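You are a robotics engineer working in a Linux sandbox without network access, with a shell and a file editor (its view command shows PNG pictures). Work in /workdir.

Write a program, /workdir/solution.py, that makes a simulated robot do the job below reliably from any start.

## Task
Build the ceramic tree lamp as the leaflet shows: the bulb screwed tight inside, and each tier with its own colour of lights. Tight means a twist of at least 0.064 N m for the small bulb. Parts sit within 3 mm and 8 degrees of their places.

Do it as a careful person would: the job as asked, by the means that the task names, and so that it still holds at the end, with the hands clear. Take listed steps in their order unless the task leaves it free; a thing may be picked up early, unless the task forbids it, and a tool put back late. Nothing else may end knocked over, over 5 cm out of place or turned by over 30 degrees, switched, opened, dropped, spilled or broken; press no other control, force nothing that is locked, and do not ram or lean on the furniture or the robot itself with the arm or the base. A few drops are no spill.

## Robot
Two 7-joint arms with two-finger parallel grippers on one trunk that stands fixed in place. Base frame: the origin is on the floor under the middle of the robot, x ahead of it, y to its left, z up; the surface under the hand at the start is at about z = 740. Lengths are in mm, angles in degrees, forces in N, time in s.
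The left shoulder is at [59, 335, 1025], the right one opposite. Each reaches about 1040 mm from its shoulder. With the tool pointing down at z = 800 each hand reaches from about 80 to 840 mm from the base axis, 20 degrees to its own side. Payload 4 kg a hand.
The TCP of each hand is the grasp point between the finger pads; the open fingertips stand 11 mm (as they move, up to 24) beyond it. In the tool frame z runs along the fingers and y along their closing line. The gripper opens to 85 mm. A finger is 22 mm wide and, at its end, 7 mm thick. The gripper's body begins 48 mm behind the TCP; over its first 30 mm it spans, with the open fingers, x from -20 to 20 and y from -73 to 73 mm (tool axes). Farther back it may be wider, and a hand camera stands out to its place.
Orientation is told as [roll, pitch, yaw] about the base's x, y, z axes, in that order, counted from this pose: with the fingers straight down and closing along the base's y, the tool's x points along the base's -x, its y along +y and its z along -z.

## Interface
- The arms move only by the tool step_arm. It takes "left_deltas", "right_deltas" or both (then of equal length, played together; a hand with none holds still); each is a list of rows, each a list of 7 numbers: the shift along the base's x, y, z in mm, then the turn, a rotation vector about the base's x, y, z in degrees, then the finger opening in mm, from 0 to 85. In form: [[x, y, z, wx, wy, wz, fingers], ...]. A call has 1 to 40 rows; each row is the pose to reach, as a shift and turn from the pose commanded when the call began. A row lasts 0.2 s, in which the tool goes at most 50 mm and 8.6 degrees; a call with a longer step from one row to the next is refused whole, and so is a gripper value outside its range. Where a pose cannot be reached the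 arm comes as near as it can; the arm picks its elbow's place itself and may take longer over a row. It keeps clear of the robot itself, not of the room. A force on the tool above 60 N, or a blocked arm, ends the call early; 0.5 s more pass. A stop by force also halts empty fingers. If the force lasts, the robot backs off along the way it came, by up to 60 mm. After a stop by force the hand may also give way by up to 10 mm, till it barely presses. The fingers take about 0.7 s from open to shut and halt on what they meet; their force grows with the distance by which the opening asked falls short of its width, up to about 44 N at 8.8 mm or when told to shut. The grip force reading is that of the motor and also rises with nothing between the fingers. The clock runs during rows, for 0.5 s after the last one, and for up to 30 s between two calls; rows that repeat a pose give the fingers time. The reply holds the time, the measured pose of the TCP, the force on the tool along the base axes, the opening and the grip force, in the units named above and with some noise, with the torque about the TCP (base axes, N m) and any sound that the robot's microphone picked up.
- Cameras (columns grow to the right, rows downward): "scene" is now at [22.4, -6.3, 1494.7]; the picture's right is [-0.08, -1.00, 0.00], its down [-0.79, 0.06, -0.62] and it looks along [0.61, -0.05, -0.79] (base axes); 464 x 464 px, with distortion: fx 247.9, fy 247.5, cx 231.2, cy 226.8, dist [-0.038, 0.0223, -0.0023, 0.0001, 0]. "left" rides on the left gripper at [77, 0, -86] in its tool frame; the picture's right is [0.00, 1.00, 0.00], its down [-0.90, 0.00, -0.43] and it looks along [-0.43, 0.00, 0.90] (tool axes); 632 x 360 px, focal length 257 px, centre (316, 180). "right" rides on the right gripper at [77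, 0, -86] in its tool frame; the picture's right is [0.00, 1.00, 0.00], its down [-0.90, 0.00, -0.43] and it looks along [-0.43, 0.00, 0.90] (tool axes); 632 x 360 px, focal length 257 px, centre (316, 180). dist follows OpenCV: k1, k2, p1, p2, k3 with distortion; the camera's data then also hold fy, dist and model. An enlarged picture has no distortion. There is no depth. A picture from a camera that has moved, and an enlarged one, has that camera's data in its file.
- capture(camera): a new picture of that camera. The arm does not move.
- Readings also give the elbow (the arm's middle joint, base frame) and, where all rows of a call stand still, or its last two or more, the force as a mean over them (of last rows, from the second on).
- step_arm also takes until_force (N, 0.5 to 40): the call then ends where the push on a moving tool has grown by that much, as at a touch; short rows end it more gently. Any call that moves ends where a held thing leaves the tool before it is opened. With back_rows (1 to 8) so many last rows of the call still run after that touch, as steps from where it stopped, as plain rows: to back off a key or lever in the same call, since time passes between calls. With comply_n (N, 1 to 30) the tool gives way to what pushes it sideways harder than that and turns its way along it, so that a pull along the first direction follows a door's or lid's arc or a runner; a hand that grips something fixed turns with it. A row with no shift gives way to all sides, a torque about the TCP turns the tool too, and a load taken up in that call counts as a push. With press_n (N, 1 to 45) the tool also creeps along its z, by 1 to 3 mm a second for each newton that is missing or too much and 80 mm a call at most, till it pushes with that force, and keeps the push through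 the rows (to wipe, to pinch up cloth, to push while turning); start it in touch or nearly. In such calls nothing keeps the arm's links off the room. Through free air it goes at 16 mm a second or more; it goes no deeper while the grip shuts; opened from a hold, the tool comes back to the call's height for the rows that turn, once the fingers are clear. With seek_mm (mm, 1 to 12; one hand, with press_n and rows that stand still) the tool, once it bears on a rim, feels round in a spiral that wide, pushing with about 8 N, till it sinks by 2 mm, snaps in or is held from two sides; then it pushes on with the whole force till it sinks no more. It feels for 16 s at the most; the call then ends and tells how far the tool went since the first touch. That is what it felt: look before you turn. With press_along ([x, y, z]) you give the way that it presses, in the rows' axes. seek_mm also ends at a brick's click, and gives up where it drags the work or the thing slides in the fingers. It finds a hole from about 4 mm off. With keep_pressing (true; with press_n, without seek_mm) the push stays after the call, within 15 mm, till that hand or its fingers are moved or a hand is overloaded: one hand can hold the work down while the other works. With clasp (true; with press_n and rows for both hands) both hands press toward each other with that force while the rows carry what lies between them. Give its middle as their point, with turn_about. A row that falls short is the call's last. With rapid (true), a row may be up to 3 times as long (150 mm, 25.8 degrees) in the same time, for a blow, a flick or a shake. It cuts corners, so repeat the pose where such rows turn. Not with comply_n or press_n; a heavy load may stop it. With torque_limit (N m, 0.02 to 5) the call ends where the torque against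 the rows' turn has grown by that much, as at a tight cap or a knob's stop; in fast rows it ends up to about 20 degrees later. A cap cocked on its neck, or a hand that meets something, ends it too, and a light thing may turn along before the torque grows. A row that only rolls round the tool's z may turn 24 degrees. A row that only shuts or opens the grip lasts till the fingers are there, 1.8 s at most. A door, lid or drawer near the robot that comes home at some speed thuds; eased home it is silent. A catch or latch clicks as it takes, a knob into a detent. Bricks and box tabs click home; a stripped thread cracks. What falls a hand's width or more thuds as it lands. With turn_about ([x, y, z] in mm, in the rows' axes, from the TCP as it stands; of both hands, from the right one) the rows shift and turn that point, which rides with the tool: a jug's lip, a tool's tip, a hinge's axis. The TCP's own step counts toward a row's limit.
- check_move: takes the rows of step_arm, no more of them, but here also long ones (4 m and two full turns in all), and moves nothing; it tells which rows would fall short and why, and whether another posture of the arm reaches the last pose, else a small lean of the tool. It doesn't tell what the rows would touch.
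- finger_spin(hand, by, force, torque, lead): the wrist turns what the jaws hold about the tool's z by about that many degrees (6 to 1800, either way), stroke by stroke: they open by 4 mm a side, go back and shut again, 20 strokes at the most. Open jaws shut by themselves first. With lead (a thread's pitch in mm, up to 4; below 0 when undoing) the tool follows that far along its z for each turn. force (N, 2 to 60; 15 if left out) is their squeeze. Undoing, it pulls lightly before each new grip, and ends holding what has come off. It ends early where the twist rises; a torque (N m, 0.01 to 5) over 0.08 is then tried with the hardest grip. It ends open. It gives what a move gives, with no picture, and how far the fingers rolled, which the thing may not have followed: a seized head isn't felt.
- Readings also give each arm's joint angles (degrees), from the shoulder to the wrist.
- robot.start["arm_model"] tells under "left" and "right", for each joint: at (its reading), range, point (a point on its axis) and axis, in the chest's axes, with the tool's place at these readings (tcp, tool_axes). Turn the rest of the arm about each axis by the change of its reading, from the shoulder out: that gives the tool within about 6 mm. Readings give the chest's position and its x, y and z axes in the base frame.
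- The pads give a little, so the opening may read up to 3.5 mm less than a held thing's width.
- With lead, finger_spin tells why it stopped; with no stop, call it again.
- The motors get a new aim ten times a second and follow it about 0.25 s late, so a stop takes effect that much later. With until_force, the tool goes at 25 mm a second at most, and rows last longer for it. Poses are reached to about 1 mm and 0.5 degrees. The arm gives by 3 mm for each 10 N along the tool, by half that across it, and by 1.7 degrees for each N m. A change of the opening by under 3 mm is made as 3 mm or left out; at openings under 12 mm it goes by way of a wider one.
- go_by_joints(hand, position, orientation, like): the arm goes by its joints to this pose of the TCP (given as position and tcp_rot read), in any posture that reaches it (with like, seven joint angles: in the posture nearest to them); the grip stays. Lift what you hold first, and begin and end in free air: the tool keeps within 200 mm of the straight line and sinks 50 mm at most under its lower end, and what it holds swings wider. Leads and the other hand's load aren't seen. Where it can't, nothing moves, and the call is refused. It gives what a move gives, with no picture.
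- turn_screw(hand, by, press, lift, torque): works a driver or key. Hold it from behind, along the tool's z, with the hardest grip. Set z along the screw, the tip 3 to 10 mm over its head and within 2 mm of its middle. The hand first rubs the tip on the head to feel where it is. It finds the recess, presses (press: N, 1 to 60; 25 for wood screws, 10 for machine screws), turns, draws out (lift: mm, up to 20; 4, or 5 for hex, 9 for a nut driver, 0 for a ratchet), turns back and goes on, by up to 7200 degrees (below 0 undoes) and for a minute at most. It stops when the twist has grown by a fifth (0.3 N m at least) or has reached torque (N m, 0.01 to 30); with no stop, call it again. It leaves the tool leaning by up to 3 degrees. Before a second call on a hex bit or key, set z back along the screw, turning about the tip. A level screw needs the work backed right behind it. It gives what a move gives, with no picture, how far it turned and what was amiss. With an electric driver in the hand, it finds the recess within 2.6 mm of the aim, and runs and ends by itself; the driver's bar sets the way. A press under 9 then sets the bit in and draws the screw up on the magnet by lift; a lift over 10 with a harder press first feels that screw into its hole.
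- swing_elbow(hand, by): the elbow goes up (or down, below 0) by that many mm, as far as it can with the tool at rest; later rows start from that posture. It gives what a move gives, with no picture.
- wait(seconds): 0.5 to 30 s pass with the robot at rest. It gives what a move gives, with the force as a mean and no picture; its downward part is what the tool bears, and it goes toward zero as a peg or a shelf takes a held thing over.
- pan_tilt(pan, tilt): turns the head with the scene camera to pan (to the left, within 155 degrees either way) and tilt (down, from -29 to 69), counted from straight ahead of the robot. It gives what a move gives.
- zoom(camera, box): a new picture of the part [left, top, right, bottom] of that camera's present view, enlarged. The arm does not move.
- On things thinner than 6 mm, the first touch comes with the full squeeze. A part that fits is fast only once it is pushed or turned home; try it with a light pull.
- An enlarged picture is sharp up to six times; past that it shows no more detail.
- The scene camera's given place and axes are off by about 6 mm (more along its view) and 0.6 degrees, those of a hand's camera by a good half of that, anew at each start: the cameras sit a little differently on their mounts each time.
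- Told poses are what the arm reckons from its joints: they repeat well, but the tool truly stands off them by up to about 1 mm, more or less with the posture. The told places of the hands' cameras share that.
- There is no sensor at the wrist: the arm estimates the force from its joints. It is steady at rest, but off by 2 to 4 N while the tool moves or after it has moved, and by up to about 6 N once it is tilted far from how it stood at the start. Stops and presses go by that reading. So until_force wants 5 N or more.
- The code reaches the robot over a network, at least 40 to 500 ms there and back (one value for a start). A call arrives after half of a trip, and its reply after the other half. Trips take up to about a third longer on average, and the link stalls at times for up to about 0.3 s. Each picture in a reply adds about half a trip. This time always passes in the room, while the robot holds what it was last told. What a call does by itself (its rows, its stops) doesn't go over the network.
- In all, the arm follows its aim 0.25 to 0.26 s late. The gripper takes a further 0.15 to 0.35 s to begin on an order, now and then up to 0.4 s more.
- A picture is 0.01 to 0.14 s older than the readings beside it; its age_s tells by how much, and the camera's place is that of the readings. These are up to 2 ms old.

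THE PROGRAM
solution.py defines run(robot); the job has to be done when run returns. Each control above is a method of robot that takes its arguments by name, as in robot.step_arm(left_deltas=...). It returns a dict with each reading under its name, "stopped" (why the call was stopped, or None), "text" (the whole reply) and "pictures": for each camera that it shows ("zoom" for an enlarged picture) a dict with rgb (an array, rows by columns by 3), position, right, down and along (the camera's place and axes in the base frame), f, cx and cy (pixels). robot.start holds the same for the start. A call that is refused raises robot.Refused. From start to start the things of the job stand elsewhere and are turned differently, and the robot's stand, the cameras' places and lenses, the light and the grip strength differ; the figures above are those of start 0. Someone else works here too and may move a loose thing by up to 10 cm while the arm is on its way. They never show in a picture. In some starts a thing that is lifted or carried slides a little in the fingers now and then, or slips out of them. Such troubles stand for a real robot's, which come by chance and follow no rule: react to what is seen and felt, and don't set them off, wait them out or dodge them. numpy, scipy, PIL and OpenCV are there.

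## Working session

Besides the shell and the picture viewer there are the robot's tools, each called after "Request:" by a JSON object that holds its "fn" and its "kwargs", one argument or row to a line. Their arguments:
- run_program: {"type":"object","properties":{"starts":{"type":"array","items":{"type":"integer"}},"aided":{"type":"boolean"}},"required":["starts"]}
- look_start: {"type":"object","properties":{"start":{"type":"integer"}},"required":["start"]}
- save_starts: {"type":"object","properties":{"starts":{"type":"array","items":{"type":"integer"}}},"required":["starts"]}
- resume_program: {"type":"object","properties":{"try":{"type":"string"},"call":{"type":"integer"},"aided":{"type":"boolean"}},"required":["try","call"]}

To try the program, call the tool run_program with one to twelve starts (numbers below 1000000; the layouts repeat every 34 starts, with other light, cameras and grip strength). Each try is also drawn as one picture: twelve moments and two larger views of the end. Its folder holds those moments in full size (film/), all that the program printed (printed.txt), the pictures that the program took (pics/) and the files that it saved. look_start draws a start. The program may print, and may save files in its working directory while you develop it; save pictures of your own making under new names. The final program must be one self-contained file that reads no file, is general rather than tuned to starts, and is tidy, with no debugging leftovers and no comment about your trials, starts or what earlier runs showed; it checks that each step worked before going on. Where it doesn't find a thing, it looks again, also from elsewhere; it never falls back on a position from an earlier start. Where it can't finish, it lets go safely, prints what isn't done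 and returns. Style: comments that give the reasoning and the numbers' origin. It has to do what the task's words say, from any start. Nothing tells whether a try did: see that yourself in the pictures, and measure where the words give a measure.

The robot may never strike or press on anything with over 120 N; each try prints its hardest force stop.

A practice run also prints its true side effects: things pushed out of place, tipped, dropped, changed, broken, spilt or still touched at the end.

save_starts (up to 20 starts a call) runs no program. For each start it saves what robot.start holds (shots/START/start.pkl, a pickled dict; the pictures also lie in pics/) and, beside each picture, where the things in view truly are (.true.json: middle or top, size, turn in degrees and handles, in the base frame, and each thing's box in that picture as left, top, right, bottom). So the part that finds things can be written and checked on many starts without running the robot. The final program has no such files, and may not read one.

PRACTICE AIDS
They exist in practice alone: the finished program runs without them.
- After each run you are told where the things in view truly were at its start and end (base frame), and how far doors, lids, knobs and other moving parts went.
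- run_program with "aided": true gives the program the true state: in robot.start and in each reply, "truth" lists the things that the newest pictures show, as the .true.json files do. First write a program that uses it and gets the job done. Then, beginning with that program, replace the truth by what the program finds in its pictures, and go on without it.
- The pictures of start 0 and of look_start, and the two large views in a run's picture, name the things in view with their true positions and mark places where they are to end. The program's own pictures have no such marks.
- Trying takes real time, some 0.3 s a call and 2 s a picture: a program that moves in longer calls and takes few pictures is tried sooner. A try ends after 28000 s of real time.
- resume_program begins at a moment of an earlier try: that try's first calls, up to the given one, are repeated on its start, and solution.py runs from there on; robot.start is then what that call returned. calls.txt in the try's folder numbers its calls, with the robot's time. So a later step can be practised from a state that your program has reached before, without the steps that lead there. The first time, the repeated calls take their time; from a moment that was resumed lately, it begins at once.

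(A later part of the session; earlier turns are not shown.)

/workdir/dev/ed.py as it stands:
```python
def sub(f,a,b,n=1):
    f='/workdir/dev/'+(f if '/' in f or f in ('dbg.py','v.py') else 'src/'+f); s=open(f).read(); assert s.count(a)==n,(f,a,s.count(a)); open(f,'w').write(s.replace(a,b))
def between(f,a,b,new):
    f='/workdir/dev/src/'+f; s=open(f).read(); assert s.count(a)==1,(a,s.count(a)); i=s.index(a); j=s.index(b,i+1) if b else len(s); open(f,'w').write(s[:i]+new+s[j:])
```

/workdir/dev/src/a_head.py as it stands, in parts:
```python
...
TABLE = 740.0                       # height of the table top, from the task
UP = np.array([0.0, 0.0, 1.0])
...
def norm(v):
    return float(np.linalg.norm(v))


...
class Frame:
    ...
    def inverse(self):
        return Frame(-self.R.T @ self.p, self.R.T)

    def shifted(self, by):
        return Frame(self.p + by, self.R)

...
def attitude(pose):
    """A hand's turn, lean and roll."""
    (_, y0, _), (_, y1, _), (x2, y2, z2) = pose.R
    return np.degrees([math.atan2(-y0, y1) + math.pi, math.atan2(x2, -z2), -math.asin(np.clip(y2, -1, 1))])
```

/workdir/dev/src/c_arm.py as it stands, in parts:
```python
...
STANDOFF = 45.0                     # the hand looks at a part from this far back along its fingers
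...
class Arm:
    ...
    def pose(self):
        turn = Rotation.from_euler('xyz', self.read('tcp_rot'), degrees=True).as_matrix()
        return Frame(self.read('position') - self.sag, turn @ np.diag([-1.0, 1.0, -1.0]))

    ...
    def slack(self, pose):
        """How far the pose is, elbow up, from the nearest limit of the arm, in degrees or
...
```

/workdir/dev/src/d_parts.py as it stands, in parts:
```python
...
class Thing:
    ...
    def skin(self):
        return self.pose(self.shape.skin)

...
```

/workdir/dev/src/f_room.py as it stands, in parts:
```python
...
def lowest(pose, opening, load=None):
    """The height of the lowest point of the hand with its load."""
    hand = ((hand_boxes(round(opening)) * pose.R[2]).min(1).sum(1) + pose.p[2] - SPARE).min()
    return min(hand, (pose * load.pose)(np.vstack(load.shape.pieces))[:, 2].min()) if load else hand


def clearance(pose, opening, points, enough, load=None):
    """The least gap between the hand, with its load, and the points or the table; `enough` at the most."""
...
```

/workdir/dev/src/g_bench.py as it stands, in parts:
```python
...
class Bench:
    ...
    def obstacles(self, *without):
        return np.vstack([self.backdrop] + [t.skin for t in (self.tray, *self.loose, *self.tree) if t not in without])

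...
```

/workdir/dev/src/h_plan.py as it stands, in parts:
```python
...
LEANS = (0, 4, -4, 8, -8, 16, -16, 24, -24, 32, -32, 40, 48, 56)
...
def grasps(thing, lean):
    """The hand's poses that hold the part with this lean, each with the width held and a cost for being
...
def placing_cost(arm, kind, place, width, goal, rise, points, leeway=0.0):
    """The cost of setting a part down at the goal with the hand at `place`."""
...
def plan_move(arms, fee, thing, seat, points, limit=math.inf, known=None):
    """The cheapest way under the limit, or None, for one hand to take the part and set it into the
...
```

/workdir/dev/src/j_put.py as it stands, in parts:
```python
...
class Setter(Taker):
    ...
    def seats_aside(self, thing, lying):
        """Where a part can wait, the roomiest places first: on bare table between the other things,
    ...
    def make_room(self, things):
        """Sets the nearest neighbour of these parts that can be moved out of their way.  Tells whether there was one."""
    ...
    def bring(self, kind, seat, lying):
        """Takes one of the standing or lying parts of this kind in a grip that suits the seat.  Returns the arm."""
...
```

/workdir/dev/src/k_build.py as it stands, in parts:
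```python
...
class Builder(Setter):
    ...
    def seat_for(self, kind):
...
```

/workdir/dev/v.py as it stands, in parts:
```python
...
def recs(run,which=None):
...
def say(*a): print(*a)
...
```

```bash
cd /workdir; cat dev/src/j_put.py; cat dev/t58.py; cat dev/v.py
```

```text
# ---------------------------------------------------------------- setting parts down

class Setter(Taker):
    def choose_goal(self, arm, seat):
        """The seat's pose that suits the grip best."""
        points, hand = self.obstacles(), arm.load.pose.inverse()
        costs = [placing_cost(arm, arm.load.kind, goal * hand, arm.opening, goal, seat.rise, points, leeway=1)
                 + self.fee(arm, goal * hand) + abs(wrap((goal * hand).yaw - arm.aim.yaw)) / 300 for goal in seat.poses]
        if min(costs, default=math.inf) == math.inf:
            raise NoWay(f'the {arm.load} does not reach its place in this grip')
        return seat.poses[np.argmin(costs)]

    def aim(self, arm, seat):
        """Brings the load over the seat and measures both there.  Returns the load's goal."""
        def hover():
            return (goal * arm.load.pose.inverse()).shifted(seat.rise * UP)

        goal = self.choose_goal(arm, seat)
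        say('put', arm.load, goal.p, np.array(attitude(hover())))  #D
        self.failures.append((arm, goal * arm.load.pose.inverse()))
        self.travel(arm, hover())
        self.failures.pop()
        if seat.mouth is None:
            self.check_load(arm, carried=True)
        else:
            height, bore = seat.mouth
            mouth = standing(goal.p + height * UP)
            around = mouth(circle(2 * bore.radius + 8))
            view = self.check_load(arm, carried=True, also=[around])
            view.paint(view.hidden, arm.held.pieces, 1)
            found = find_hole(view, mouth, bore, 6)
            rec('mouth', arm, view, self, [], None if found is None else found - mouth.p)  #D
            if found is None:               # the load or a finger may hide it
                found = self.peep(arm, mouth, bore, around)
                self.travel(arm, hover())
                self.check_load(arm, carried=True)
            goal = goal.shifted(found - mouth.p)
        arm.follow(arm.line(hover(), 4))
        return goal

    def peep(self, arm, mouth, bore, around):
        """Looks for the mouth from a little aside.  If no such view can be had, the last measurement stands."""
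        poses = list(itertools.islice(peeps(arm, mouth(circle(1.3 * bore.radius, count=8)), self.obstacles()), 0, 5, 4))
        for pose in poses:
            self.travel(arm, pose)
            arm.rest()
            view = arm.look(around)
            found = find_hole(view, mouth, bore, 8)
            rec('mouth2', arm, view, self, [], None if found is None else found - mouth.p)  #D
            if found is not None:
                return found
        if poses:
            raise Trouble(f'the hole for the {arm.load} is not where it was')
        return mouth.p

    def feel_home(self, arm, place):
        """Lowers the load till it bears.  Where it stops short, it is tried again a little to each side."""
        start = 14.0
        for offset in np.vstack([np.zeros(3), circle(1.7, count=6)[[0, 3, 1, 4, 2, 5]], circle(3.4, count=10)]):
            spot = place.shifted(offset)
            arm.follow(arm.line(spot.shifted(start * UP), 5))
            stopped = arm.step(arm.line(spot.shifted(-10 * UP), 1.0), until_force=6)
            high = arm.pose.p[2] - place.p[2]
            say('  feel', offset, stopped and stopped[:30], high, arm.read('ft_force'), arm.opening)  #D
            arm.check_grip()
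            if high < -8:
                raise Trouble(f'nothing bears the {arm.load} in its place')
            if high < 4.5:                  # a miss leaves it 7 or more high
                return
            start = high + 3
            arm.follow([spot.shifted(start * UP)])
        raise Stuck(f'the {arm.load} does not go home')

    def stir_home(self, arm, place):
        """Sets a light into a tier.  That tips under less force than the arm can feel, so the stem
        is stirred round just inside the rim, to find the hole, and stops 1 short of its seat."""
        arm.follow(arm.line(place.shifted((STEM + 4) * UP), 4))
        rim = place.shifted((STEM - 2.5) * UP)
        arm.follow(arm.line(rim, 2) + [rim.shifted(offset) for offset in circle(1.3, count=6)] + [rim])
        stopped = arm.step(arm.line(place.shifted(UP), 1.5), until_force=7)
        arm.rest(); rec('deep', arm, arm.look(arm.held.surroundings), self, [arm.held], stopped, arm.pose.p - place.p, arm.read('ft_force'))  #D
        if arm.pose.p[2] - place.p[2] > 7:
            raise Stuck(f'the {arm.load} does not go home')

    def let_go(self, arm):
        """Opens the fingers and draws them back.  Returns the part that was held."""
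        thing = arm.held
        arm.fingers(min(85.0, arm.opening + RELEASE))
        arm.load = None
        return thing

    def seats_aside(self, thing, lying):
        """Where a part can wait, the roomiest places first: on bare table between the other things,
        or in the tray's free holes if it is to stand on its stem."""
        shape, points = thing.shape, self.obstacles(thing, self.tray)
        on_stem = shape.fallen is not None and not lying
        if on_stem:
            spots = self.tray.pose(np.vstack([TRAY_HOLES, TRAY_STAR_HOLE]))
            least, apart = shape.radius + 8, 40
        else:
            points = np.vstack([points, self.tray.skin])
            spots = plane_grid(standing(self.tray.pose((0, 120, TABLE - TRAY_TOP))), 400, 12).reshape(-1, 3)
            spots = spots[np.all(spots[:, :2] @ self.table[:, :2].T + self.table[:, 2] < -15, axis=1)]
            least, apart = max(shape.radius, shape.height / 2) + 12, 60
        room = KDTree(points[points[:, 2] < TABLE + 80, :2]).query(spots[:, :2])[0]
        far = np.min([np.linalg.norm(spots - arm.shoulder, axis=1) for arm in self.arms], axis=0)
        chosen = []
        for i in np.argsort(0.15 * np.abs(far - 560) - np.minimum(room, 90)):
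            if room[i] > least and len(chosen) < 6 and all(norm(spots[i] - spot) > apart for spot in chosen):
                chosen.append(spots[i])
        if on_stem:
            return [Seat(upright_at([spot - STEM * UP], self.tray.pose.yaw), mouth=(STEM, TRAY_HOLE)) for spot in chosen]
        rest = Frame()
        if lying:                           # a round part keeps the side up that is up now
            R = thing.pose.R
            R = about('z', -bearing(R[:, 2])) @ R if abs(thing.pose.tilt - 90) < 20 else shape.fallen
            rest = Frame(-(np.vstack(shape.pieces) @ R[2]).min() * UP - R[:, 2] * shape.height / 2, R)
        return [Seat([frame * rest for frame in upright_at([spot])]) for spot in chosen]

    def set_aside(self, arm, seat):
        goal = self.aim(arm, seat)
        self.feel_home(arm, goal * arm.load.pose.inverse())
        self.loose.append(Thing(self.let_go(arm).kind, goal))
        arm.back_off()

    def put_away(self, arm):
        """Sets the load down wherever that can be done in the present grip."""
        for lying in {'bulb': [True], 'star': [False, True], **dict.fromkeys(LIGHTS, [False, True])}.get(arm.load.kind, [False]):
            for seat in self.seats_aside(arm.held, lying):
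                with contextlib.suppress(NoWay):
                    return self.set_aside(arm, seat)
        raise Trouble(f'there is no place to set the {arm.load} down')

    def plan_stopover(self, thing, seat, limit):
        """Where no one grip suits both the part and its seat, it is set down on the way and taken anew.
        Returns the plan for the first move and its seat, if either move costs less than the limit."""
        points, known, lying = self.obstacles(thing), {}, thing.pose.tilt > 20
        for aside in self.seats_aside(thing, lying):
            if not plan_move(self.arms, self.fee, thing, aside, points, limit):
                continue
            costs = []
            for pose in aside.poses[:24 if lying else 24 // thing.shape.sides]:
                onward = plan_move(self.arms, self.fee, Thing(thing.kind, pose), seat, points,
                                   min(limit, min(costs, default=math.inf) + 1.5), known)
                costs.append(onward.cost if onward else math.inf)
            good = [pose for pose, cost in zip(aside.poses, itertools.cycle(costs)) if cost < min(costs) + 1.5]
            aside = aside._replace(poses=good)
            plan = plan_move(self.arms, self.fee, thing, aside, points, limit) if good else None
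            if plan:
                return plan, aside
        return None

    def make_room(self, things):
        """Sets the nearest neighbour of these parts that can be moved out of their way.  Tells whether there was one."""
        def gap(place, shape):
            return min(norm(place - thing.middle) for thing in things) - shape.radius

        for other in sorted((other for other in self.loose if other not in things), key=lambda other: gap(other.middle, other.shape)):
            for aside in self.seats_aside(other, other.pose.tilt > 20) if gap(other.middle, other.shape) < 80 else ():
                if other.kind != 'base' and gap(aside.poses[0].p, other.shape) > 90:
                    plan = plan_move(self.arms, self.fee, other, aside, self.obstacles(other))
                    if plan:
                        say('make room', other)  #D
                        self.take(plan)
                        self.set_aside(plan.arm, aside)
                        return True
        return False

    def bring(self, kind, seat, lying):
        """Takes one of the standing or lying parts of this kind in a grip that suits the seat.  Returns the arm."""
        for _ in range(4):
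            things = [thing for thing in self.loose if thing.kind == kind and (thing.pose.tilt > 20) == lying]
            best = None
            for thing in sorted(things, key=lambda thing: norm(thing.middle - seat.poses[0].p)):
                best = plan_move(self.arms, self.fee, thing, seat, self.obstacles(thing),
                                 best.cost if best else math.inf) or best
            # Turning a part upright costs about 7 at best.  A stopover has to be plainly better.
            limit = best.cost - 2.5 if best else math.inf
            ways = (self.plan_stopover(thing, seat, limit) for thing in things if limit > 4 + 5 * lying)
            stopover = next(filter(None, ways), None)
            if stopover:
                say('stopover; direct', best and best.cost)  #D
                self.take(stopover[0])
                self.set_aside(stopover[0].arm, stopover[1])
            elif best:
                self.take(best)
                return best.arm
            elif not (things and self.make_room(things)):
                break
        raise Trouble(f'no hand can bring the {Thing(kind, None)} to its place')

    def fetch(self, kind, seat):
        """Takes a part of this kind for the seat.  Returns the arm.  Fallen lights and a
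        fallen star are first stood up in the tray, where there is room for a leaning hand."""
        things = self.at_hand(kind)
        if kind != 'bulb' and all(thing.pose.tilt > 20 for thing in things):
            holes = self.seats_aside(things[0], lying=False)
            holes = holes[0]._replace(poses=[pose for hole in holes[:3] for pose in hole.poses])
            self.set_aside(self.bring(kind, holes, lying=True), holes)
        return self.bring(kind, seat, lying=kind == 'bulb')
from v import *
run,n=sys.argv[1],int(sys.argv[2])
v=next(recs(run,[n])); B=v.B
for a in B.arms: a.load=None
bulb=[t for t in B.loose if t.kind=='bulb'][0]; print(bulb.pose.p,bulb.middle,bearing(bulb.pose.R[:,2]),B.tree[0].pose.p, B.tray.pose.inverse()(bulb.middle))
pts=B.obstacles(bulb); seat=B.seat_for('bulb')
for arm in B.arms:
  ok=[]
  for lean in LEANS:
    for g,w,c in grasps(bulb,lean):
        back=-STANDOFF*g.R[:,2]; poses=[g,g.shifted(back/2),g.shifted(back),g.shifted(30*UP)]
        s=strain(arm,poses,w+5,pts)
        if s<math.inf: ok.append((round(float(c+s),1),lean,round(attitude(g)[0]),w))
  print(arm.side,len(ok),sorted(ok)[:6])
for aside in B.seats_aside(bulb,True):
    p=plan_move(B.arms,B.fee,bulb,aside,pts); print(aside.poses[0].p,p and p.cost)
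    known={}; print([ (lambda p:p and round(float(p.cost),1))(plan_move(B.arms,B.fee,Thing('bulb',pose),seat,pts,math.inf,known)) for pose in aside.poses[::2]])
show([drawn(v)],1,900)
import sys,pickle,json,glob; sys.path.insert(0,'/workdir/dev')
from PIL import Image
for _f in sorted(glob.glob('/workdir/dev/src/*.py')): exec(compile(open(_f).read(),_f,'exec'))
np.set_printoptions(precision=2,suppress=True,linewidth=200)
def load(f,fix=None):
    p=json.load(open(f.replace('.png','.json'))); p['rgb']=np.array(Image.open(f).convert('RGB')); return View(p,fix or Frame())
def show(ims,cols=3,w=None,out='/workdir/dev/z.png'):
    a=[]
    for x in ims:
        x=np.asarray(x)
        if x.dtype!=np.uint8: x=(np.clip(x,0,1)*255).astype(np.uint8) if x.max()<=1.5 else np.clip(x,0,255).astype(np.uint8)
        x=Image.fromarray(x).convert('RGB')
        a.append(x.resize((w,int(x.height*w/x.width)),Image.LANCZOS) if w else x)
    w=max(x.width for x in a); h=max(x.height for x in a); W=Image.new('RGB',(w*min(cols,len(a)),h*((len(a)+cols-1)//cols)))
    for i,x in enumerate(a): W.paste(x,((i%cols)*w,(i//cols)*h))
    W.save(out)
def overlay(v,pieces,im=None,col=(255,0,255)):
    im=v.rgb.copy() if im is None else im
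    for pc in pieces: cv2.polylines(im,[cv2.convexHull((v.project(pc)*16).astype(np.int32))],True,col,1,cv2.LINE_AA,4)
    return im
def offline(view,white=None):
    B=Bench.__new__(Bench); B.loose=[];B.tree=[];B.arms=[]; B.centre=view.at_height(view.size/2,790); view.white=white_of(view.rgb) if white is None else white; B.take_in_fixtures(view); return B
class FakeArm(Arm):
    def __init__(s,side):
        s.side=side; s.sign=1 if side=='left' else -1; s.shoulder=np.array([59.,335*s.sign,1025]); s.fix=Frame(); s.grip=40; s.load=None; s.white=1
def offline(view,white=None):
    B=Worker.__new__(Worker); B.loose=[];B.tree=[];B.arms=[FakeArm('left'),FakeArm('right')]; B.busy=None; B.centre=view.at_height(view.size/2,790); view.white=white_of(view.rgb) if white is None else white; B.take_in_fixtures(view); B.survey(view)
    B.table=ConvexHull(np.vstack([B.leaflet[:2],*B.tray.pieces,*(t.pose.p for t in B.loose)])[:,:2]).equations; return B
def dplan(p):
    if p is None: return 'NONE'
    pl=p.goal*(p.thing.pose.inverse()*p.grasp); a=attitude(p.grasp); b=attitude(pl); return f"{p.thing.kind[:3]}:{p.arm.side[0]}{p.cost:.1f} w{p.width:.0f}+{p.spread:.0f} t{wrap(a[0]-p.arm.outward(p.grasp.p)):.0f} l{a[1]:.0f} > t{wrap(b[0]-p.arm.outward(pl.p)):.0f} l{b[1]:.0f}"
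def layout(s):
    d=pickle.load(open(f'/workdir/dev/lay{s}.pkl','rb')); B=Worker.__new__(Worker); B.tree=[]; B.arms=[FakeArm('left'),FakeArm('right')]; B.busy=None
    B.loose=[Thing(k,Frame(p,R)) for k,p,R in d['loose']]; B.tray=Thing('tray',Frame(*d['tray'])); B.leaflet,B.backdrop,B.table,B.centre=d['leaflet'],d['backdrop'],d['table'],d['centre']; return B
def records(run):
    for d in pickle.load(open(f'/workdir/runs/{run}/data.pkl','rb')):
        v=View(d['view'],Frame(*d['fix']),d['white']); v.tag=d['tag']; v.hand=Frame(*d['hand']); v.opening=d['opening']
        v.load=d['load'] and Thing(d['load'][0],Frame(*d['load'][1:])); v.held=v.load and Thing(v.load.kind,v.hand*v.load.pose); v.tree=[Thing(k,Frame(p,R)) for k,p,R in d['tree']]
        v.paint(v.hidden,v.hand(box_corners(hand_boxes(round(v.opening))[:8])),1,wider=0.012*v.f)
        yield v
def crop(v,im,pts,size=(200,300)):
    uv=v.project(pts); m=(uv.min(0)+uv.max(0))/2; s=size[1]/np.ptp(uv[:,1])
    return cv2.warpAffine(im,np.array([[s,0,size[0]/2-s*m[0]],[0,s,size[1]/2-s*m[1]]]),size)
def unpack(t): return t and Thing(t[0],Frame(t[1],t[2]))
def recs(run,which=None):
    D=pickle.load(open(f'/workdir/runs/{run}/recs.pkl','rb'))
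    for d in D['recs']:
        if which is not None and d['n'] not in which and d['tag'] not in which: continue
        v=View(dict(d['view'],rgb=np.array(Image.open(f"/workdir/runs/{run}/rec/{d['n']}.jpg"))),white=d['white']); v.camera=Frame(*d['camera'])
        v.n,v.tag,v.info,v.opening,v.side,v.run=d['n'],d['tag'],d['info'],d['opening'],d['side'],run
        v.things=[unpack(t) for t in d['things']]; v.load=unpack(d['load'])
        B=Builder.__new__(Builder); B.arms=[FakeArm('left'),FakeArm('right')]; B.failures=[]; B.busy=None
        B.tree,B.loose,B.tray=[unpack(t) for t in d['tree']],[unpack(t) for t in d['loose']],unpack(d['tray'])
        for k in ('leaflet','backdrop','table','centre','colours','switch'): setattr(B,k,D[k])
        v.B=B
        if d['hand']:
            v.hand=Frame(*d['hand']); v.paint(v.hidden,v.hand(box_corners(hand_boxes(round(v.opening))[:8])),1,wider=0.012*v.f)
            v.arm=B.busy=B.arms[d['side']=='right']; v.arm.aim=v.hand; v.arm.load=v.load; v.arm.grip=0 if v.load else v.opening; v.arm.fix=(v.hand*CAMERA).inverse()*v.camera
        yield v
def rec(*a): pass
def say(*a): print(*a)
def drawn(v,things=None):
    im=overlay(v,[p for t in (v.things if things is None else things) for p in t.pieces if (t.middle-v.camera.p)@v.camera.R[:,2]>40])
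    cv2.putText(im,f'{v.run} #{v.n} {v.tag}',(4,16),0,.55,(255,255,255),2); cv2.putText(im,f'{v.run} #{v.n} {v.tag}',(4,16),0,.55,(0,0,0)); return im
def pic(f):
    p=json.load(open(f.replace('.png','.json'))); p['rgb']=np.array(Image.open(f).convert('RGB')); return p
def mosaic(run,nth=0):
    fs=sorted(glob.glob(f'/workdir/runs/{run}/pics/*.png')); i=[k for k,f in enumerate(fs) if f.endswith('scene.png')][1+nth]
    tiles=[pic(f) for f in fs[i+1:i+10]]; first,width=tiles[0],len(tiles[0]['rgb']); margin=int(.9*width)
    large=View(dict(first,rgb=np.zeros((width+2*margin,)*2+(3,),np.uint8),cx=first['cx']+margin,cy=first['cy']+margin),white=white_of(pic(fs[2])['rgb']))
    for tile in map(View,tiles[::-1]):
        ratio=large.f/tile.f; cv2.warpAffine(tile.rgb,np.c_[ratio*np.eye(2),large.middle-ratio*tile.middle],tuple(large.size),large.rgb,borderMode=cv2.BORDER_TRANSPARENT)
    return large
```

```bash
cd /workdir; cat dev/src/k_build.py; cat dev/dbg.py; cat dev/build.sh dev/res.sh
```

```text
# ---------------------------------------------------------------- building the lamp

class Builder(Setter):
    def __init__(self, robot):
        super().__init__(robot)
        self.switch = None                  # the way that the switch faces, counted from the base's x axis
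        self.screwed = 0.0                  # how far the bulb has been turned
        self.tight = False

    def part(self, kind):
        return next(thing for thing in self.tree if thing.kind == kind)

    def steps_left(self):
        """The parts that are not on the lamp yet, in the leaflet's order."""
        kinds = ['base', 'bulb', *(kind for tier, colour in zip(TIERS, self.colours or LIGHTS)
                                   for kind in (tier, *[colour] * 4)), 'tip', 'star']
        for thing in self.tree:
            kinds.remove(thing.kind)
        return kinds

    def seat_for(self, kind):
        base = self.part('base').pose
        if kind == 'bulb':                  # it stands 9 deep in the socket before its thread bites
            return Seat(upright_at([base(37 * UP)]), mouth=(9.0, SOCKET))
        if kind == 'star':                  # on the leaflet it faces the way that the switch does
            return Seat(upright_at([self.part('tip').pose((42 - STEM) * UP)], base.yaw + self.switch + 90, 2),
                        mouth=(STEM, CAP_HOLE))
        if kind in LIGHTS:
            tier = self.part(TIERS[self.colours.index(kind)])
            places = [place for place in tier.pose(tier.shape.sockets - STEM * UP)
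                      if all(norm(place - thing.pose.p) > 10 for thing in self.tree)]
            return Seat(upright_at(places), mouth=(STEM - CHAMFER, HOLE))
        stack = ('base', *TIERS, 'tip')
        below = self.part(stack[stack.index(kind) - 1])
        # Each collar has 2 degrees of play, which is not to add up.  The large tier comes down over the bulb.
        yaw = below.pose.yaw + np.clip(wrap(base.yaw - below.pose.yaw, 90), -1, 1)
        return Seat(upright_at([below.pose(below.shape.shoulder * UP)], yaw, 4), 68.0 if kind == 'large' else 26.0)

    # ---- the base and the bulb

    def move_base(self, pose):
        base, *bulb = self.tree
        base.pose = pose
        for thing in bulb:
            thing.pose = standing((*pose.p[:2], thing.pose.p[2]))

    def measure_base(self):
        """Returns the arm that looked."""
        base = self.part('base')
        arm = self.nearest_arm(base.pose(90 * UP))
        view = self.look_at(arm, base.pose(circle(23, 46, 4)), base.skin)
        pose = fit_base(view, base.pose, 25)
        rec('base', arm, view, self, self.tree, pose and pose.p, pose and pose.yaw)  #D
        if pose is None:
            raise Trouble('the base is not where it was')
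        self.move_base(pose)
        return arm

    def follow_base(self, view):
        """Till the first tier is on, the base may be moved like any loose thing."""
        built, self.tree = self.tree, []
        found = self.strangers(view, 'white', ['base'])
        self.tree = built
        if found and norm(found[0].pose.p - built[0].pose.p) > 4:
            self.move_base(found[0].pose)
            self.switch = None

    def begin_with_base(self):
        if not self.tree:
            self.tree.append(self.at_hand('base')[0])
            self.loose.remove(self.tree[0])
        self.switch = self.find_switch(self.measure_base(), self.tree[0])
        say('switch', wrap(self.tree[0].pose.yaw + self.switch))  #D

    def find_switch(self, arm, base):
        """The switch is in line with one side of the boss.  The head sees the near sides, a hand the others."""
        def look(view):
            for way in list(unknown):
                side = standing(base.pose.p, base.pose.yaw + way)
                if in_sight(view.camera.p, side((62, 0, 10)), self.obstacles(base)):
                    seen = shows_switch(view, side)
                    if seen is not None:
                        unknown[:] = [way] if seen else [other for other in unknown if other != way]
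                    if seen:
                        return

        unknown = [0, 90, 180, 270]
        look(self.head_look(base.surroundings))
        for skip, way in itertools.product((0, 1), list(unknown)):
            if len(unknown) > 1 and way in unknown:
                side = standing(base.pose.p, base.pose.yaw + way)
                with contextlib.suppress(NoWay):
                    look(self.look_at(arm, side([(135, 0, 10)]), side(circle(30, 10, x=62)), skip=skip))
        if len({way % 180 for way in unknown}) != 1:
            raise Trouble('the switch on the base is not in sight')
        return unknown[0]

    def screw_tight(self):
        """Turns the bulb till the twist rises to 0.1 N m twice running: that is well over the 0.064 asked
        for, and under the 0.15 at which the base would turn along on the table.  The thread has a
        pitch of 2.7 and is about 860 degrees long.  Its end is met in short strokes, as a stop takes effect
        late; a bulb that jams much sooner is cocked, and is set anew."""
        bulb = self.part('bulb')
        place = bulb.pose((29 + fingertips(bulb.shape.width)) * UP)
        arm = self.nearest_arm(place)
        if arm.white is None:
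            self.calibrate(arm)
        arm.grip = bulb.shape.width + 20
        grasp = tool_pose(place, arm.outward(place))
        self.travel(arm, grasp.shifted(STANDOFF * UP))
        if arm.step(arm.line(grasp, 4), until_force=10):
            arm.back_off()
            raise Trouble('the fingers met something on their way to the bulb')
        arm.fingers(0.0)
        if abs(arm.opening - bulb.shape.width) > 4:
            arm.fingers(bulb.shape.width + 20)
            arm.back_off()
            self.tree.remove(bulb)
            raise Trouble('the bulb is not in its socket')
        stops = 0
        while stops < 2 and self.screwed < 1500:
            by = float(np.clip(820 - self.screwed, 12, 360)) if not stops else 12
            reply = self.link.call('finger_spin', hand=arm.side, by=by, force=15, torque=0.1, lead=2.7)
            say('  spin', arm.pose.p, arm.pose.yaw, reply['fingers rolled'], reply['stopped'])  #D
            stops = stops + 1 if 'twist' in (reply['stopped'] or '') else 0
            self.screwed += max(10, abs(reply['fingers rolled']))
        if stops < 2 or self.screwed < 650:
            self.unscrew(arm)
            raise Stuck('the bulb does not run true in its thread')
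        self.tight = True
        bulb.pose = bulb.pose.shifted(-7 * UP)
        arm.aim = arm.pose
        arm.fingers(bulb.shape.width + 20)
        arm.back_off()
        arm.unwind(0)
        self.measure_base()                 # it may have turned along a little

    def unscrew(self, arm):
        """Ends with the bulb in the fingers, over its socket."""
        bulb = self.part('bulb')
        self.link.call('finger_spin', hand=arm.side, by=-min(self.screwed, 1000) - 180, force=15, lead=-2.7)
        say('  unscrew', txt(self))  #D
        self.screwed, arm.aim = 0.0, arm.pose
        arm.fingers(0.0)
        self.tree.remove(bulb)
        arm.load = Thing('bulb', arm.pose.inverse() * standing(arm.pose.p - (29 + fingertips(bulb.shape.width)) * UP))
        arm.step(arm.line(arm.aim.shifted(20 * UP), 2), until_force=5)

    # ---- the other parts

    def add(self, kind):
        """Fetches a part, unless it is in a hand already, sets it on the lamp and checks it there."""
        seat = self.seat_for(kind)
        arm = self.busy if self.busy and self.busy.load else self.fetch(kind, seat)
        goal = self.aim(arm, seat)
        (self.stir_home if kind in LIGHTS else self.feel_home)(arm, goal * arm.load.pose.inverse())
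        thing = Thing(self.let_go(arm).kind, goal)
        self.tree.append(thing)
        arm.back_off()
        if kind != 'bulb':                  # that shows when it is screwed in
            (self.check_ornament if thing.shape.holes is None else self.check_tier)(arm, thing)

    def check_ornament(self, arm, thing):
        """Makes sure that a light or the star stands in its place, if need be from a second side."""
        def shows(view):
            fitted, overlap = fit_on_level(view, self.mask_for(view, thing.shape.colour, thing), thing)
            pose, fit = fit_by_edges(view, thing, np.eye(3), [(-2.4, 2.4)] * 2 + [(0, 0)] * 4)
            rec('placed', arm, view, self, [Thing(thing.kind, pose)], overlap, fit, pose.p - thing.pose.p, fitted.pose.p - thing.pose.p)  #D
            return overlap > 0.6 and norm(fitted.pose.p - thing.pose.p) < 3.5 or fit > 0.6

        arm.rest()
        if not (shows(arm.look(thing.surroundings)) or shows(self.look_at(arm, [thing.middle], thing.surroundings, skip=1))):
            self.tree.remove(thing)
            raise Trouble(f'the {thing} is not in its place')

    def check_tier(self, arm, thing):
        """Measures a tier or the tip from above.  One that sits high or aslant counts as loose again."""
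        view = self.look_at(arm, thing.pose(thing.shape.holes), thing.skin)
        pose, count = fit_by_holes(view, thing, np.eye(3), np.array([5.0, 5, 5, 3, 3, 5]))
        exact = fit_exactly(view, thing, 6)
        rec('seated', arm, view, self, [Thing(thing.kind, pose)], count, pose.p - thing.pose.p, pose.tilt, exact and exact.p - thing.pose.p, exact and wrap(exact.yaw - thing.pose.yaw, 90))  #D
        if exact is None or abs(pose.p[2] - thing.pose.p[2]) > 4 or pose.tilt > 4:
            self.tree.remove(thing)
            if count:
                self.loose.append(Thing(thing.kind, pose))
            raise Trouble(f'the {thing} does not sit in its place')
        thing.pose = standing(exact.p, exact.yaw if thing.kind in TIERS else thing.pose.yaw)

    def inspect(self):
        """A last look, for a light that has come out again."""
        view = self.overview()
        rec('end', None, view, self, [], [str(t) for t in self.tree if t.kind in LIGHTS and self.is_gone(view, t)])  #D
        self.tree = [thing for thing in self.tree if thing.kind not in LIGHTS or not self.is_gone(view, thing)]
        if self.steps_left():
            raise Trouble('a light is missing from the lamp')

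    # ---- the whole job

    def advance(self, tries):
        """Does what is due next, for which so many tries have failed."""
        if self.table is None:
            self.take_stock(aside=8 * tries * (-1) ** tries)
            say('ready', self.colours, [str(t) for t in self.loose if t.pose.tilt > 20], len(self.loose))  #D
        elif self.switch is None:
            self.begin_with_base()
        elif 'bulb' not in self.steps_left() and not self.tight:
            self.screw_tight()
        else:
            self.add(self.steps_left()[0])
        if not self.steps_left():
            self.inspect()

    def recover(self, trouble, tries):
        """A part in the hand gets a second try as it is held; then it is set down.
        After that, and after any other surprise, the whole table is looked at anew."""
        arm = self.busy
        if arm and arm.load:
            arm.rest()
            arm.check_grip()
            if isinstance(trouble, Stuck) and arm.load.kind == 'tip':       # its square is hard to see
                arm.load.pose = arm.load.pose * standing((0, 0, 0), 45)
            if tries % 2 and not isinstance(trouble, NoWay):
                return
            self.put_away(arm)
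        if self.table is not None and not (isinstance(trouble, NoWay) and tries % 2):
            view = self.overview()
            if 0 < len(self.tree) <= 2:
                self.follow_base(view)
            self.survey(view)

    def build(self):
        """Goes through the steps.  The eighth trouble in a row without getting further ends the job."""
        self.clear_the_view()
        trouble, tries, furthest = None, 0, 0
        while self.steps_left():
            try:
                if trouble:
                    self.recover(trouble, tries)
                checkpoint(self)  #D
                self.advance(tries)
                trouble = None
            except Trouble as new:
                trouble, tries = new, tries + 1
                if tries == 8:
                    raise
                print(f'Trying again: {trouble}.')
                say('TROUBLE', self.busy and (self.busy.pose.p, self.busy.opening))  #D
            done = (self.table is not None) + len(self.tree) + self.tight
            if not trouble and done > furthest:
                furthest, tries, self.failures = done, 0, []

    def retire(self):
        """Sets down what is held and takes the hand away, as far as that can be done."""
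        with contextlib.suppress(Trouble):
            if self.busy and self.busy.load:
                self.put_away(self.busy)
            self.park()


def run(robot):
    begin(robot)  #D
    if RESUME: Builder.__init__ = lambda s, r: None  #D
    builder = Builder(robot)
    if RESUME: builder = resumed(robot)  #D
    try:
        builder.build()
        print('The lamp is built.')
    except Trouble as trouble:
        builder.retire()
        left = [str(Thing(kind, None)) for kind in builder.steps_left()]
        print(f'Given up: {trouble}.  Not on the lamp: {", ".join(left)}.' + ('' if builder.tight else '  The bulb is not tight.'))
    finish(builder)  #D


# ---- DEV helpers
import sys,pickle,time,os
np.set_printoptions(precision=1,suppress=True,linewidth=200)
DEV=dict(calls=0,recs=[],t0=time.time())
def fmt(x):
    if isinstance(x,(float,np.floating)): return f'{x:.2f}'
    if isinstance(x,np.ndarray): return '['+' '.join(f'{v:.1f}' for v in x.ravel())+']'
    if isinstance(x,(tuple,list)): return '('+' '.join(map(fmt,x))+')'
    return str(x)
def say(*a):
    print(f"{DEV['link'].readings['time']:5.0f}" if 'link' in DEV else '',*map(fmt,a))
def begin(robot):
    sys.stdout=open('log.txt','w',buffering=1); os.makedirs('rec',exist_ok=True); DEV['jf']=open('joints.txt','w',buffering=1)
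    init=Link.__init__
    def i2(s,r): init(s,r); DEV['link']=s
    Link.__init__=i2
    call=Link.call
    def c2(s,control,**k):
        r=call(s,control,**k); DEV['calls']+=1
        if control in('step_arm','swing_elbow','go_by_joints','finger_spin'):
            side=k.get('hand') or ('left' if 'left_deltas' in k else 'right'); DEV['jf'].write(f"{DEV['calls']} {control} {side} {r[side+'_joint angles']} {r[side+'_position']}\n")
        if 'out of reach' in r['text']: say('   REACH',[l for l in r['text'].split('\n') if 'out of reach' in l])
        for l in r['text'].split('\n'):
            if 'heard' in l: say('   HEARD',l)
        if r.get('stopped') and 'until_force' not in k and control!='finger_spin': say('   STOP',control,r['stopped'])
        return r
    Link.call=c2
def pack(t): return (t.kind,t.pose.p,t.pose.R)
def rec(tag,arm,v,B,things,*info):
    n=len(DEV['recs']); say(f'  #{n}',tag,*info)
    cv2.imwrite(f'rec/{n}.jpg',v.rgb[:,:,::-1],[cv2.IMWRITE_JPEG_QUALITY,95,cv2.IMWRITE_JPEG_SAMPLING_FACTOR,cv2.IMWRITE_JPEG_SAMPLING_FACTOR_444])
    DEV['recs'].append(dict(n=n,tag=tag,view=dict(position=v.told.p,right=v.told.R[:,0],down=v.told.R[:,1],along=v.told.R[:,2],f=v.f,cx=v.middle[0]+.5,cy=v.middle[1]+.5),
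        camera=(v.camera.p,v.camera.R),white=v.white,side=arm and arm.side,hand=arm and (arm.pose.p,arm.pose.R),opening=arm and arm.opening,load=arm and arm.load and pack(arm.load),
        things=[pack(t) for t in things],tree=[pack(t) for t in B.tree],loose=[pack(t) for t in B.loose],tray=pack(B.tray),info=fmt(info)))
    pickle.dump(dict(recs=DEV['recs'],leaflet=B.leaflet,backdrop=B.backdrop,table=getattr(B,'table',None),centre=B.centre,colours=B.colours,switch=B.switch),open('recs.pkl','wb'))
def truth(B,name):
    T=B.link.readings.get('truth') or []; T=T['things'] if isinstance(T,dict) else T
    return [{k:t[k] for k in ('centre','yaw','tilt','foot_top_z') if k in t} for t in T if name in t['name']]
def txt(B,arm=None):
    other={'left':'right','right':'left'}.get((arm or B.busy or B.arms[0]).side)
    return ' | '.join(l for l in B.link.readings['text'].split('\n') if not any(k in l for k in ('joint angles','elbow:','chest','head pan','truth',other+'_','time:')))
def finish(B):
    say('END real',time.time()-DEV['t0'],'cpu',time.process_time())
    if B.tree and B.steps_left():
        try:
            v=B.head_look(np.vstack([t.skin for t in B.tree])); rec('end',None,v,B,[])
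        except Exception as e: say('no end picture',e)
def checkpoint(B):
    def flat(x):
        if isinstance(x,Frame): return ('F',x.p,x.R)
        if isinstance(x,Thing): return ('T',x.kind,flat(x.pose))
        if isinstance(x,Arm): return ('A',x.side)
        if isinstance(x,list): return ('L',[flat(y) for y in x])
        if isinstance(x,tuple): return ('U',[flat(y) for y in x])
        return ('V',x)
    st=dict(B={k:flat(v) for k,v in B.__dict__.items() if k not in('link','arms')},arms=[{k:flat(v) for k,v in a.__dict__.items() if k!='link'} for a in B.arms],model=B.link.robot.start.get('arm_model'))
    os.makedirs('cp',exist_ok=True); pickle.dump(st,open(f"cp/{DEV['calls']}.pkl",'wb')); say('== step',B.steps_left()[0],'after call',DEV['calls'])
def resumed(robot):
    import base64
    st=pickle.loads(base64.b64decode(RESUME)); B=Builder.__new__(Builder); B.link=Link(robot); B.arms=[Arm.__new__(Arm),Arm.__new__(Arm)]
    def full(x):
        k=x[0]
        return Frame(x[1],x[2]) if k=='F' else Thing(x[1],full(x[2])) if k=='T' else B.arms[x[1]=='right'] if k=='A' else [full(y) for y in x[1]] if k=='L' else tuple(full(y) for y in x[1]) if k=='U' else x[1]
    for a,d in zip(B.arms,st['arms']): a.link=B.link; a.__dict__.update({k:full(v) for k,v in d.items()})
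    B.__dict__.update(DEFAULTS); B.__dict__.update({k:full(v) for k,v in st['B'].items()}); B.clear_the_view=lambda:None; DEV['calls']=RESUME_CALL
    return B
RESUME=None; DEFAULTS={}
#!/bin/bash
# build.sh            -> dev build (with #D lines and dbg.py) ; build.sh final -> clean build ; other args are appended
cd /workdir
if [ "$1" = final ]; then cat dev/src/*.py | grep -v '  #D$' > solution.py; else cat dev/src/*.py dev/dbg.py "$@" > solution.py; fi
python3 -m py_compile solution.py
#!/bin/bash
# res.sh RUN CALL [extra.py] : dev build that resumes from a checkpoint
cd /workdir; echo "RESUME='$(base64 -w0 runs/$1/cp/$2.pkl)'; RESUME_CALL=$2" > dev/_res.py; dev/build.sh dev/_res.py $3
```

```bash
cd /workdir; grep -n -v -e straighten runs/028_start368/log.txt | cut -c1-170 | head -40; cd dev; time python3 t58.py 028_start368 3
```

```text
1:   20 == step base after call 6
2:   22   #0 over 19
3:calibration left [ 4.6  1.5  2.1  0.   0.1  0.  -6.  -0.8  0.1  0. ] [552.3  19.8 758.1] 69 0.11095921163871915
4:   70   #1 over 19
5:   70 ready (red yellow blue) (bulb) 19
6:   70 == step base after call 39
7:calibration right [ 0.8  1.2  5.5 -0.1 -0.2  0.3 -2.   2.5  0.7 -0.4] [552.7  19.9 758.7] 75 0.13304853079000256
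8:  130   #2 base [667.8 -82.7 740.0] -137.60
9:  139 switch 132.40
10:  139 == step bulb after call 70
11:Trying again: no hand can bring the bulb to its place.
12:  139 TROUBLE None
13:  139   #3 over 18
14:  139 == step bulb after call 80
15:Trying again: no hand can bring the bulb to its place.
16:  139 TROUBLE None
17:  139   #4 over 18
18:  139 == step bulb after call 90
19:Trying again: no hand can bring the bulb to its place.
20:  139 TROUBLE None
21:  139   #5 over 18
22:  139 == step bulb after call 100
23:Trying again: no hand can bring the bulb to its place.
24:  139 TROUBLE None
25:  139   #6 over 18
26:  139 == step bulb after call 110
27:Trying again: no hand can bring the bulb to its place.
28:  139 TROUBLE None
29:  139   #7 over 18
30:  139 == step bulb after call 120
31:Trying again: no hand can bring the bulb to its place.
32:  139 TROUBLE None
33:  139   #8 over 18
34:  139 == step bulb after call 130
35:Trying again: no hand can bring the bulb to its place.
36:  139 TROUBLE None
37:  139   #9 over 18
38:  139 == step bulb after call 140
39:Given up: no hand can bring the bulb to its place.  Not on the lamp: bulb, large tier, red light, red light, red light, red light, medium tier, yellow light, yellow li
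40:  139 END real 483.89 cpu 89.66
[857.59  86.55 750.9 ] [876.96 108.8  750.9 ] 48.96088302970073 [667.85 -82.7  740.  ] [-292.51  165.83   -7.1 ]
left 2 [(15.7, 24, 49, 21.6), (17.1, 24, 49, 21.6)]
right 0 []
[ 547.88 -305.16  750.9 ] None
[12.6, 9.2, 7.6, 7.7, 7.8, 7.9, 9.9, 8.2, 7.8, 14.0, None, None]
[ 523.88 -101.16  750.9 ] None
[7.5, 7.4, 7.5, 7.6, 7.7, 7.8, 8.1, 8.5, 7.9, 7.8, 7.7, 7.6]
[ 607.88 -233.16  750.9 ] None
[7.4, 7.4, 7.5, 8.6, 8.5, 7.8, 8.5, 8.5, 7.8, 8.0, None, None]
[655.88  30.84 750.9 ] None
[14.3, 13.7, 8.2, 8.0, 8.1, 7.8, 8.1, 8.7, 8.0, 7.8, 14.3, None]
[ 751.88 -101.16  750.9 ] None
[None, None, None, 25.3, 23.9, 8.0, 13.6, 10.9, 9.1, 14.5, None, None]
real	3m6.705s
user	3m5.602s
sys	0m0.143s
```

View /workdir/dev/z.png

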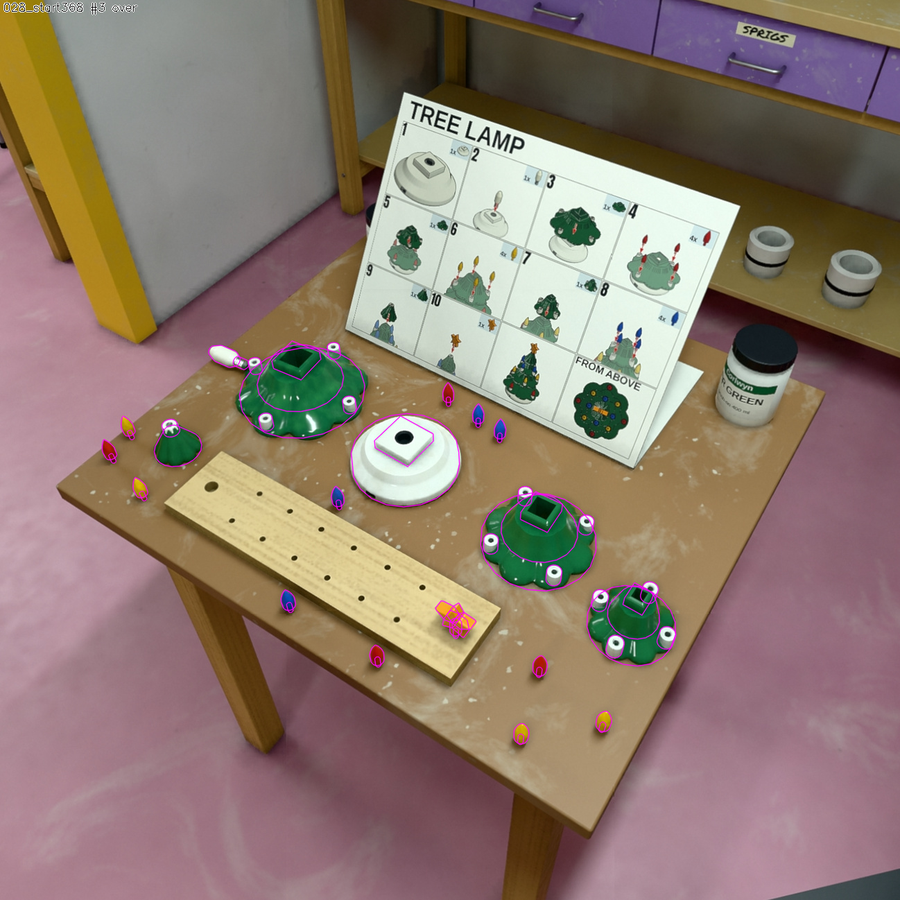

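```bash
cd /workdir/dev; cat > t60.py <<'E'
from v import *
v=next(recs('028_start368',[3])); B=v.B
for a in B.arms: a.load=None
bulb=[t for t in B.loose if t.kind=='bulb'][0]
large=[t for t in B.loose if t.kind=='large'][0]
print(large.pose.p, norm((large.pose.p-bulb.pose.p)[:2])-76)
pts=B.obstacles(bulb); around=np.vstack([pts,bulb.skin])
arm=B.arms[0]
for lean in LEANS:
    for g,w,c in grasps(bulb,lean):
        back=-STANDOFF*g.R[:,2]; poses=[g,g.shifted(back/2),g.shifted(back),g.shifted(30*UP)]
        sl=min(arm.slack(p) for p in poses)
        if sl>-2:
            cl=min(clearance(p,w+5,pts,6) for p in poses)
            if cl>-1 and (w<50 or cl>0): print(lean,np.round(attitude(g)),w,round(c,1),'slack',round(sl,1),'clear',round(cl,1),'low',round(lowest(g,w+5)-TABLE,1),'around',round(clearance(g,w+5,around,1),2))
E
python3 t60.py | head -70; grep -n -i "bulb" ../runs/028_start368/*.txt | grep -v log.txt | head; ls ../runs/028_start368 | head -20
```

```text
[807.52  22.9  740.  ] 4.980586418328755
24 [ 49.  24. -15.] 21.6 3.8 slack -1.0 clear -0.9 low -0.9 around -0.92
24 [ 49.  24. -15.] 21.6 4.5 slack -0.4 clear 0.8 low 0.8 around 0.84
24 [ 49.  24. -15.] 21.6 6.8 slack 1.9 clear -0.9 low -0.9 around -0.92
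24 [ 49.  24. -15.] 21.6 7.5 slack 2.5 clear 0.8 low 0.8 around 0.84
24 [ 49.  24. -15.] 12.6 7.8 slack 8.3 clear 0.0 low 0.1 around 0.0
24 [ 49.  24. -15.] 12.6 8.5 slack 8.9 clear 0.0 low 1.8 around 0.0
-24 [229. -24.  15.] 12.6 7.8 slack 8.3 clear 0.0 low 0.1 around 0.0
-24 [229. -24.  15.] 12.6 8.5 slack 8.9 clear 0.0 low 1.8 around 0.0
32 [ 49.  32. -15.] 21.6 4.5 slack 7.6 clear -0.0 low -0.0 around -0.01
32 [ 49.  32. -15.] 21.6 7.5 slack 10.0 clear -0.0 low -0.0 around -0.01
32 [ 49.  32. -15.] 21.6 8.5 slack 3.6 clear -0.0 low -0.0 around -0.01
calls.txt
cp
film
film.png
joints.txt
log.txt
pics
printed.txt
rec
recs.pkl
solution.py
```

```bash
cd /workdir/dev; cat ed.py; cat > e56.py <<'E'
from ed import *
sub('j_put.py',"""            spots = spots[np.all(spots[:, :2] @ self.table[:, :2].T + self.table[:, 2] < -15, axis=1)]
            least, apart = max(shape.radius, shape.height / 2) + 12, 60
""","""            inside = -(spots[:, :2] @ self.table[:, :2].T + self.table[:, 2]).max(1)
            spots = spots[inside > max(15, 0.6 * shape.radius)]
            least, apart = max(shape.radius, shape.height / 2) + 10, 60
""")
sub('j_put.py',"np.argsort(0.15 * np.abs(far - 560) - np.minimum(room, 90))","np.argsort(0.15 * np.abs(far - 560) - np.minimum(room - least, 55))")
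between('j_put.py',"    def make_room(self, things):","    def bring(self",'''    def make_room(self, things):
        """Sets the nearest neighbour of these parts that can be moved farther from them.  Tells whether there was one."""
        def gap(other, place):
            return cdist([place[:2]], np.vstack([thing.skin[:, :2] for thing in things])).min() - other.shape.radius

        others = [other for other in self.loose if other not in things and other.kind != 'base' and gap(other, other.middle) < 60]
        for other in sorted(others, key=lambda other: gap(other, other.middle)):
            for aside in self.seats_aside(other, other.pose.tilt > 20):
                if gap(other, aside.poses[0].p) > gap(other, other.middle) + 15:
                    plan = plan_move(self.arms, self.fee, other, aside, self.obstacles(other))
                    if plan:
                        say('make room', other, aside.poses[0].p, gap(other, aside.poses[0].p))  #D
                        self.take(plan)
                        self.set_aside(plan.arm, aside)
                        return True
        return False

''')
E
python3 e56.py; cat > t61.py <<'E'
from v import *
import time
v=next(recs('028_start368',[3])); B=v.B
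for a in B.arms: a.load=None
def take(plan):
    print('take',plan.thing,plan.arm.side,round(plan.cost,1),np.round(attitude(plan.grasp)),plan.width,plan.spread); B.loose.remove(plan.thing); B.cur=plan
def set_aside(arm,seat):
    hand=B.cur.thing.pose.inverse()*B.cur.grasp; pts=B.obstacles()
    g=min(seat.poses,key=lambda g:placing_cost(arm,B.cur.thing.kind,g*hand,B.cur.width,g,26,pts)); print(' set',g.p); B.loose.append(Thing(B.cur.thing.kind,g))
B.take,B.set_aside=take,set_aside
t=time.time(); B.bring('bulb',B.seat_for('bulb'),True); print(time.time()-t)
E
python3 t61.py
```

```text
def sub(f,a,b,n=1):
    f='/workdir/dev/'+(f if '/' in f or f in ('dbg.py','v.py') else 'src/'+f); s=open(f).read(); assert s.count(a)==n,(f,a,s.count(a)); open(f,'w').write(s.replace(a,b))
def between(f,a,b,new):
    f='/workdir/dev/src/'+f; s=open(f).read(); assert s.count(a)==1,(a,s.count(a)); i=s.index(a); j=s.index(b,i+1) if b else len(s); open(f,'w').write(s[:i]+new+s[j:])
make room large tier [769.38  42.84 740.  ] 19.782594257448963
take large tier left 4.4 [320.  24.  -0.] 40 16.0
 set [769.38  42.84 740.  ]
stopover; direct None
take bulb left 15.1 [319.  32.  -0.] 59.0 8.0
 set [ 562.63 -330.71  750.9 ]
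take bulb right 7.6 [60. -8. -0.] 21.6 16.0
73.81170415878296
```

```bash
cd /workdir/dev; cat > e57.py <<'E'
from ed import *
sub('j_put.py',"""        for aside in self.seats_aside(thing, lying):
            if not plan_move(self.arms, self.fee, thing, aside, points, limit):
                continue
            costs = []
""","""        firsts = [(plan.cost, aside) for aside in self.seats_aside(thing, lying)
                  if (plan := plan_move(self.arms, self.fee, thing, aside, points, limit))]
        for _, aside in sorted(firsts, key=lambda first: first[0] > min(cost for cost, _ in firsts) + 1):
            costs = []
""")
E
python3 e57.py; python3 t61.py; cd ..; dev/build.sh; grep -n -B12 -A25 "slipped" runs/02[5-7]_start353/log.txt | cut -c1-200 | head -90
```

```text
make room large tier [769.38  42.84 740.  ] 19.782594257448963
take large tier left 4.4 [320.  24.  -0.] 40 16.0
 set [769.38  42.84 740.  ]
stopover; direct None
take bulb left 15.1 [319.  32.  -0.] 59.0 8.0
 set [ 562.63 -330.71  750.9 ]
take bulb right 7.6 [60. -8. -0.] 21.6 16.0
77.89860939979553
137-  678   #78 mouth [1.1 -0.3 0.0]
138-  687   #79 deep None [-0.1 0.0 1.5] [-0.2 0.4 0.8]
139-  692   #80 placed 0.49 0.62 [0.4 0.2 0.0] [1.8 2.8 0.0]
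140-  692 == step small after call 347
141-  692 take small tier right 0.10 [-36.3 0.0] [399.3 -368.2 810.5] 20 16.00
142-  697   #81 wide
143-  697   #82 close (0.82 True) [0.4 -0.3 0.0] 0.08
144-  704   #83 gripped 3 [0.1 -0.1 -0.0] [0.0 -0.0 -0.6] 20.10
145-  706 put small tier [661.8 -246.6 868.0] [-51.5 -0.1]
146-  710    STOP step_arm stopped in row 14 (right hand): the held thing left the tool; the commanded pose is now the measured one
147-Trying again: the right arm stopped: stopped in row 14 (right hand): the held thing left the tool; the commanded pose is now the measured one.
148-  710 TROUBLE ([661.6 -246.7 964.2] 0.00)
149:Trying again: the small tier has slipped out.
150-  711 TROUBLE ([661.4 -246.8 964.4] 0.00)
151-  716   #84 over 6
152-  716 == step small after call 370
153-  730   #85 search 6
154-  734   #86 search 6
155-  738    HEARD heard: crash
156-  739   #87 search 7
157-  739 take small tier right 5.49 [45.0 32.0] [655.0 -350.5 811.2] 20 16.00
158-  744   #88 wide
159-Trying again: something has been moved near the small tier.
160-  744 TROUBLE ([638.3 -367.9 849.6] 36.00)
161-  749   #89 over 7
162-  749 == step small after call 394
163-  749 take small tier right 3.16 [135.0 8.0] [690.6 -346.1 812.3] 20 16.00
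164-  766   #90 wide
165-  766   #91 close (0.72 False) [-23.6 -18.0 0.0] 0.00
166-Trying again: the grip on the small tier has to be chosen anew.
167-  766 TROUBLE ([694.8 -350.2 857.3] 36.00)
168-  774   #92 over 7
169-  774 == step small after call 411
170-  774 take small tier right 3.16 [-45.0 -4.0] [689.8 -345.3 814.5] 20 16.00
171-  788   #93 wide
172-  788   #94 close (0.78 False) [-20.8 17.6 0.0] 0.00
173-Trying again: the grip on the small tier has to be chosen anew.
174-  788 TROUBLE ([691.7 -347.6 859.6] 36.00)
```

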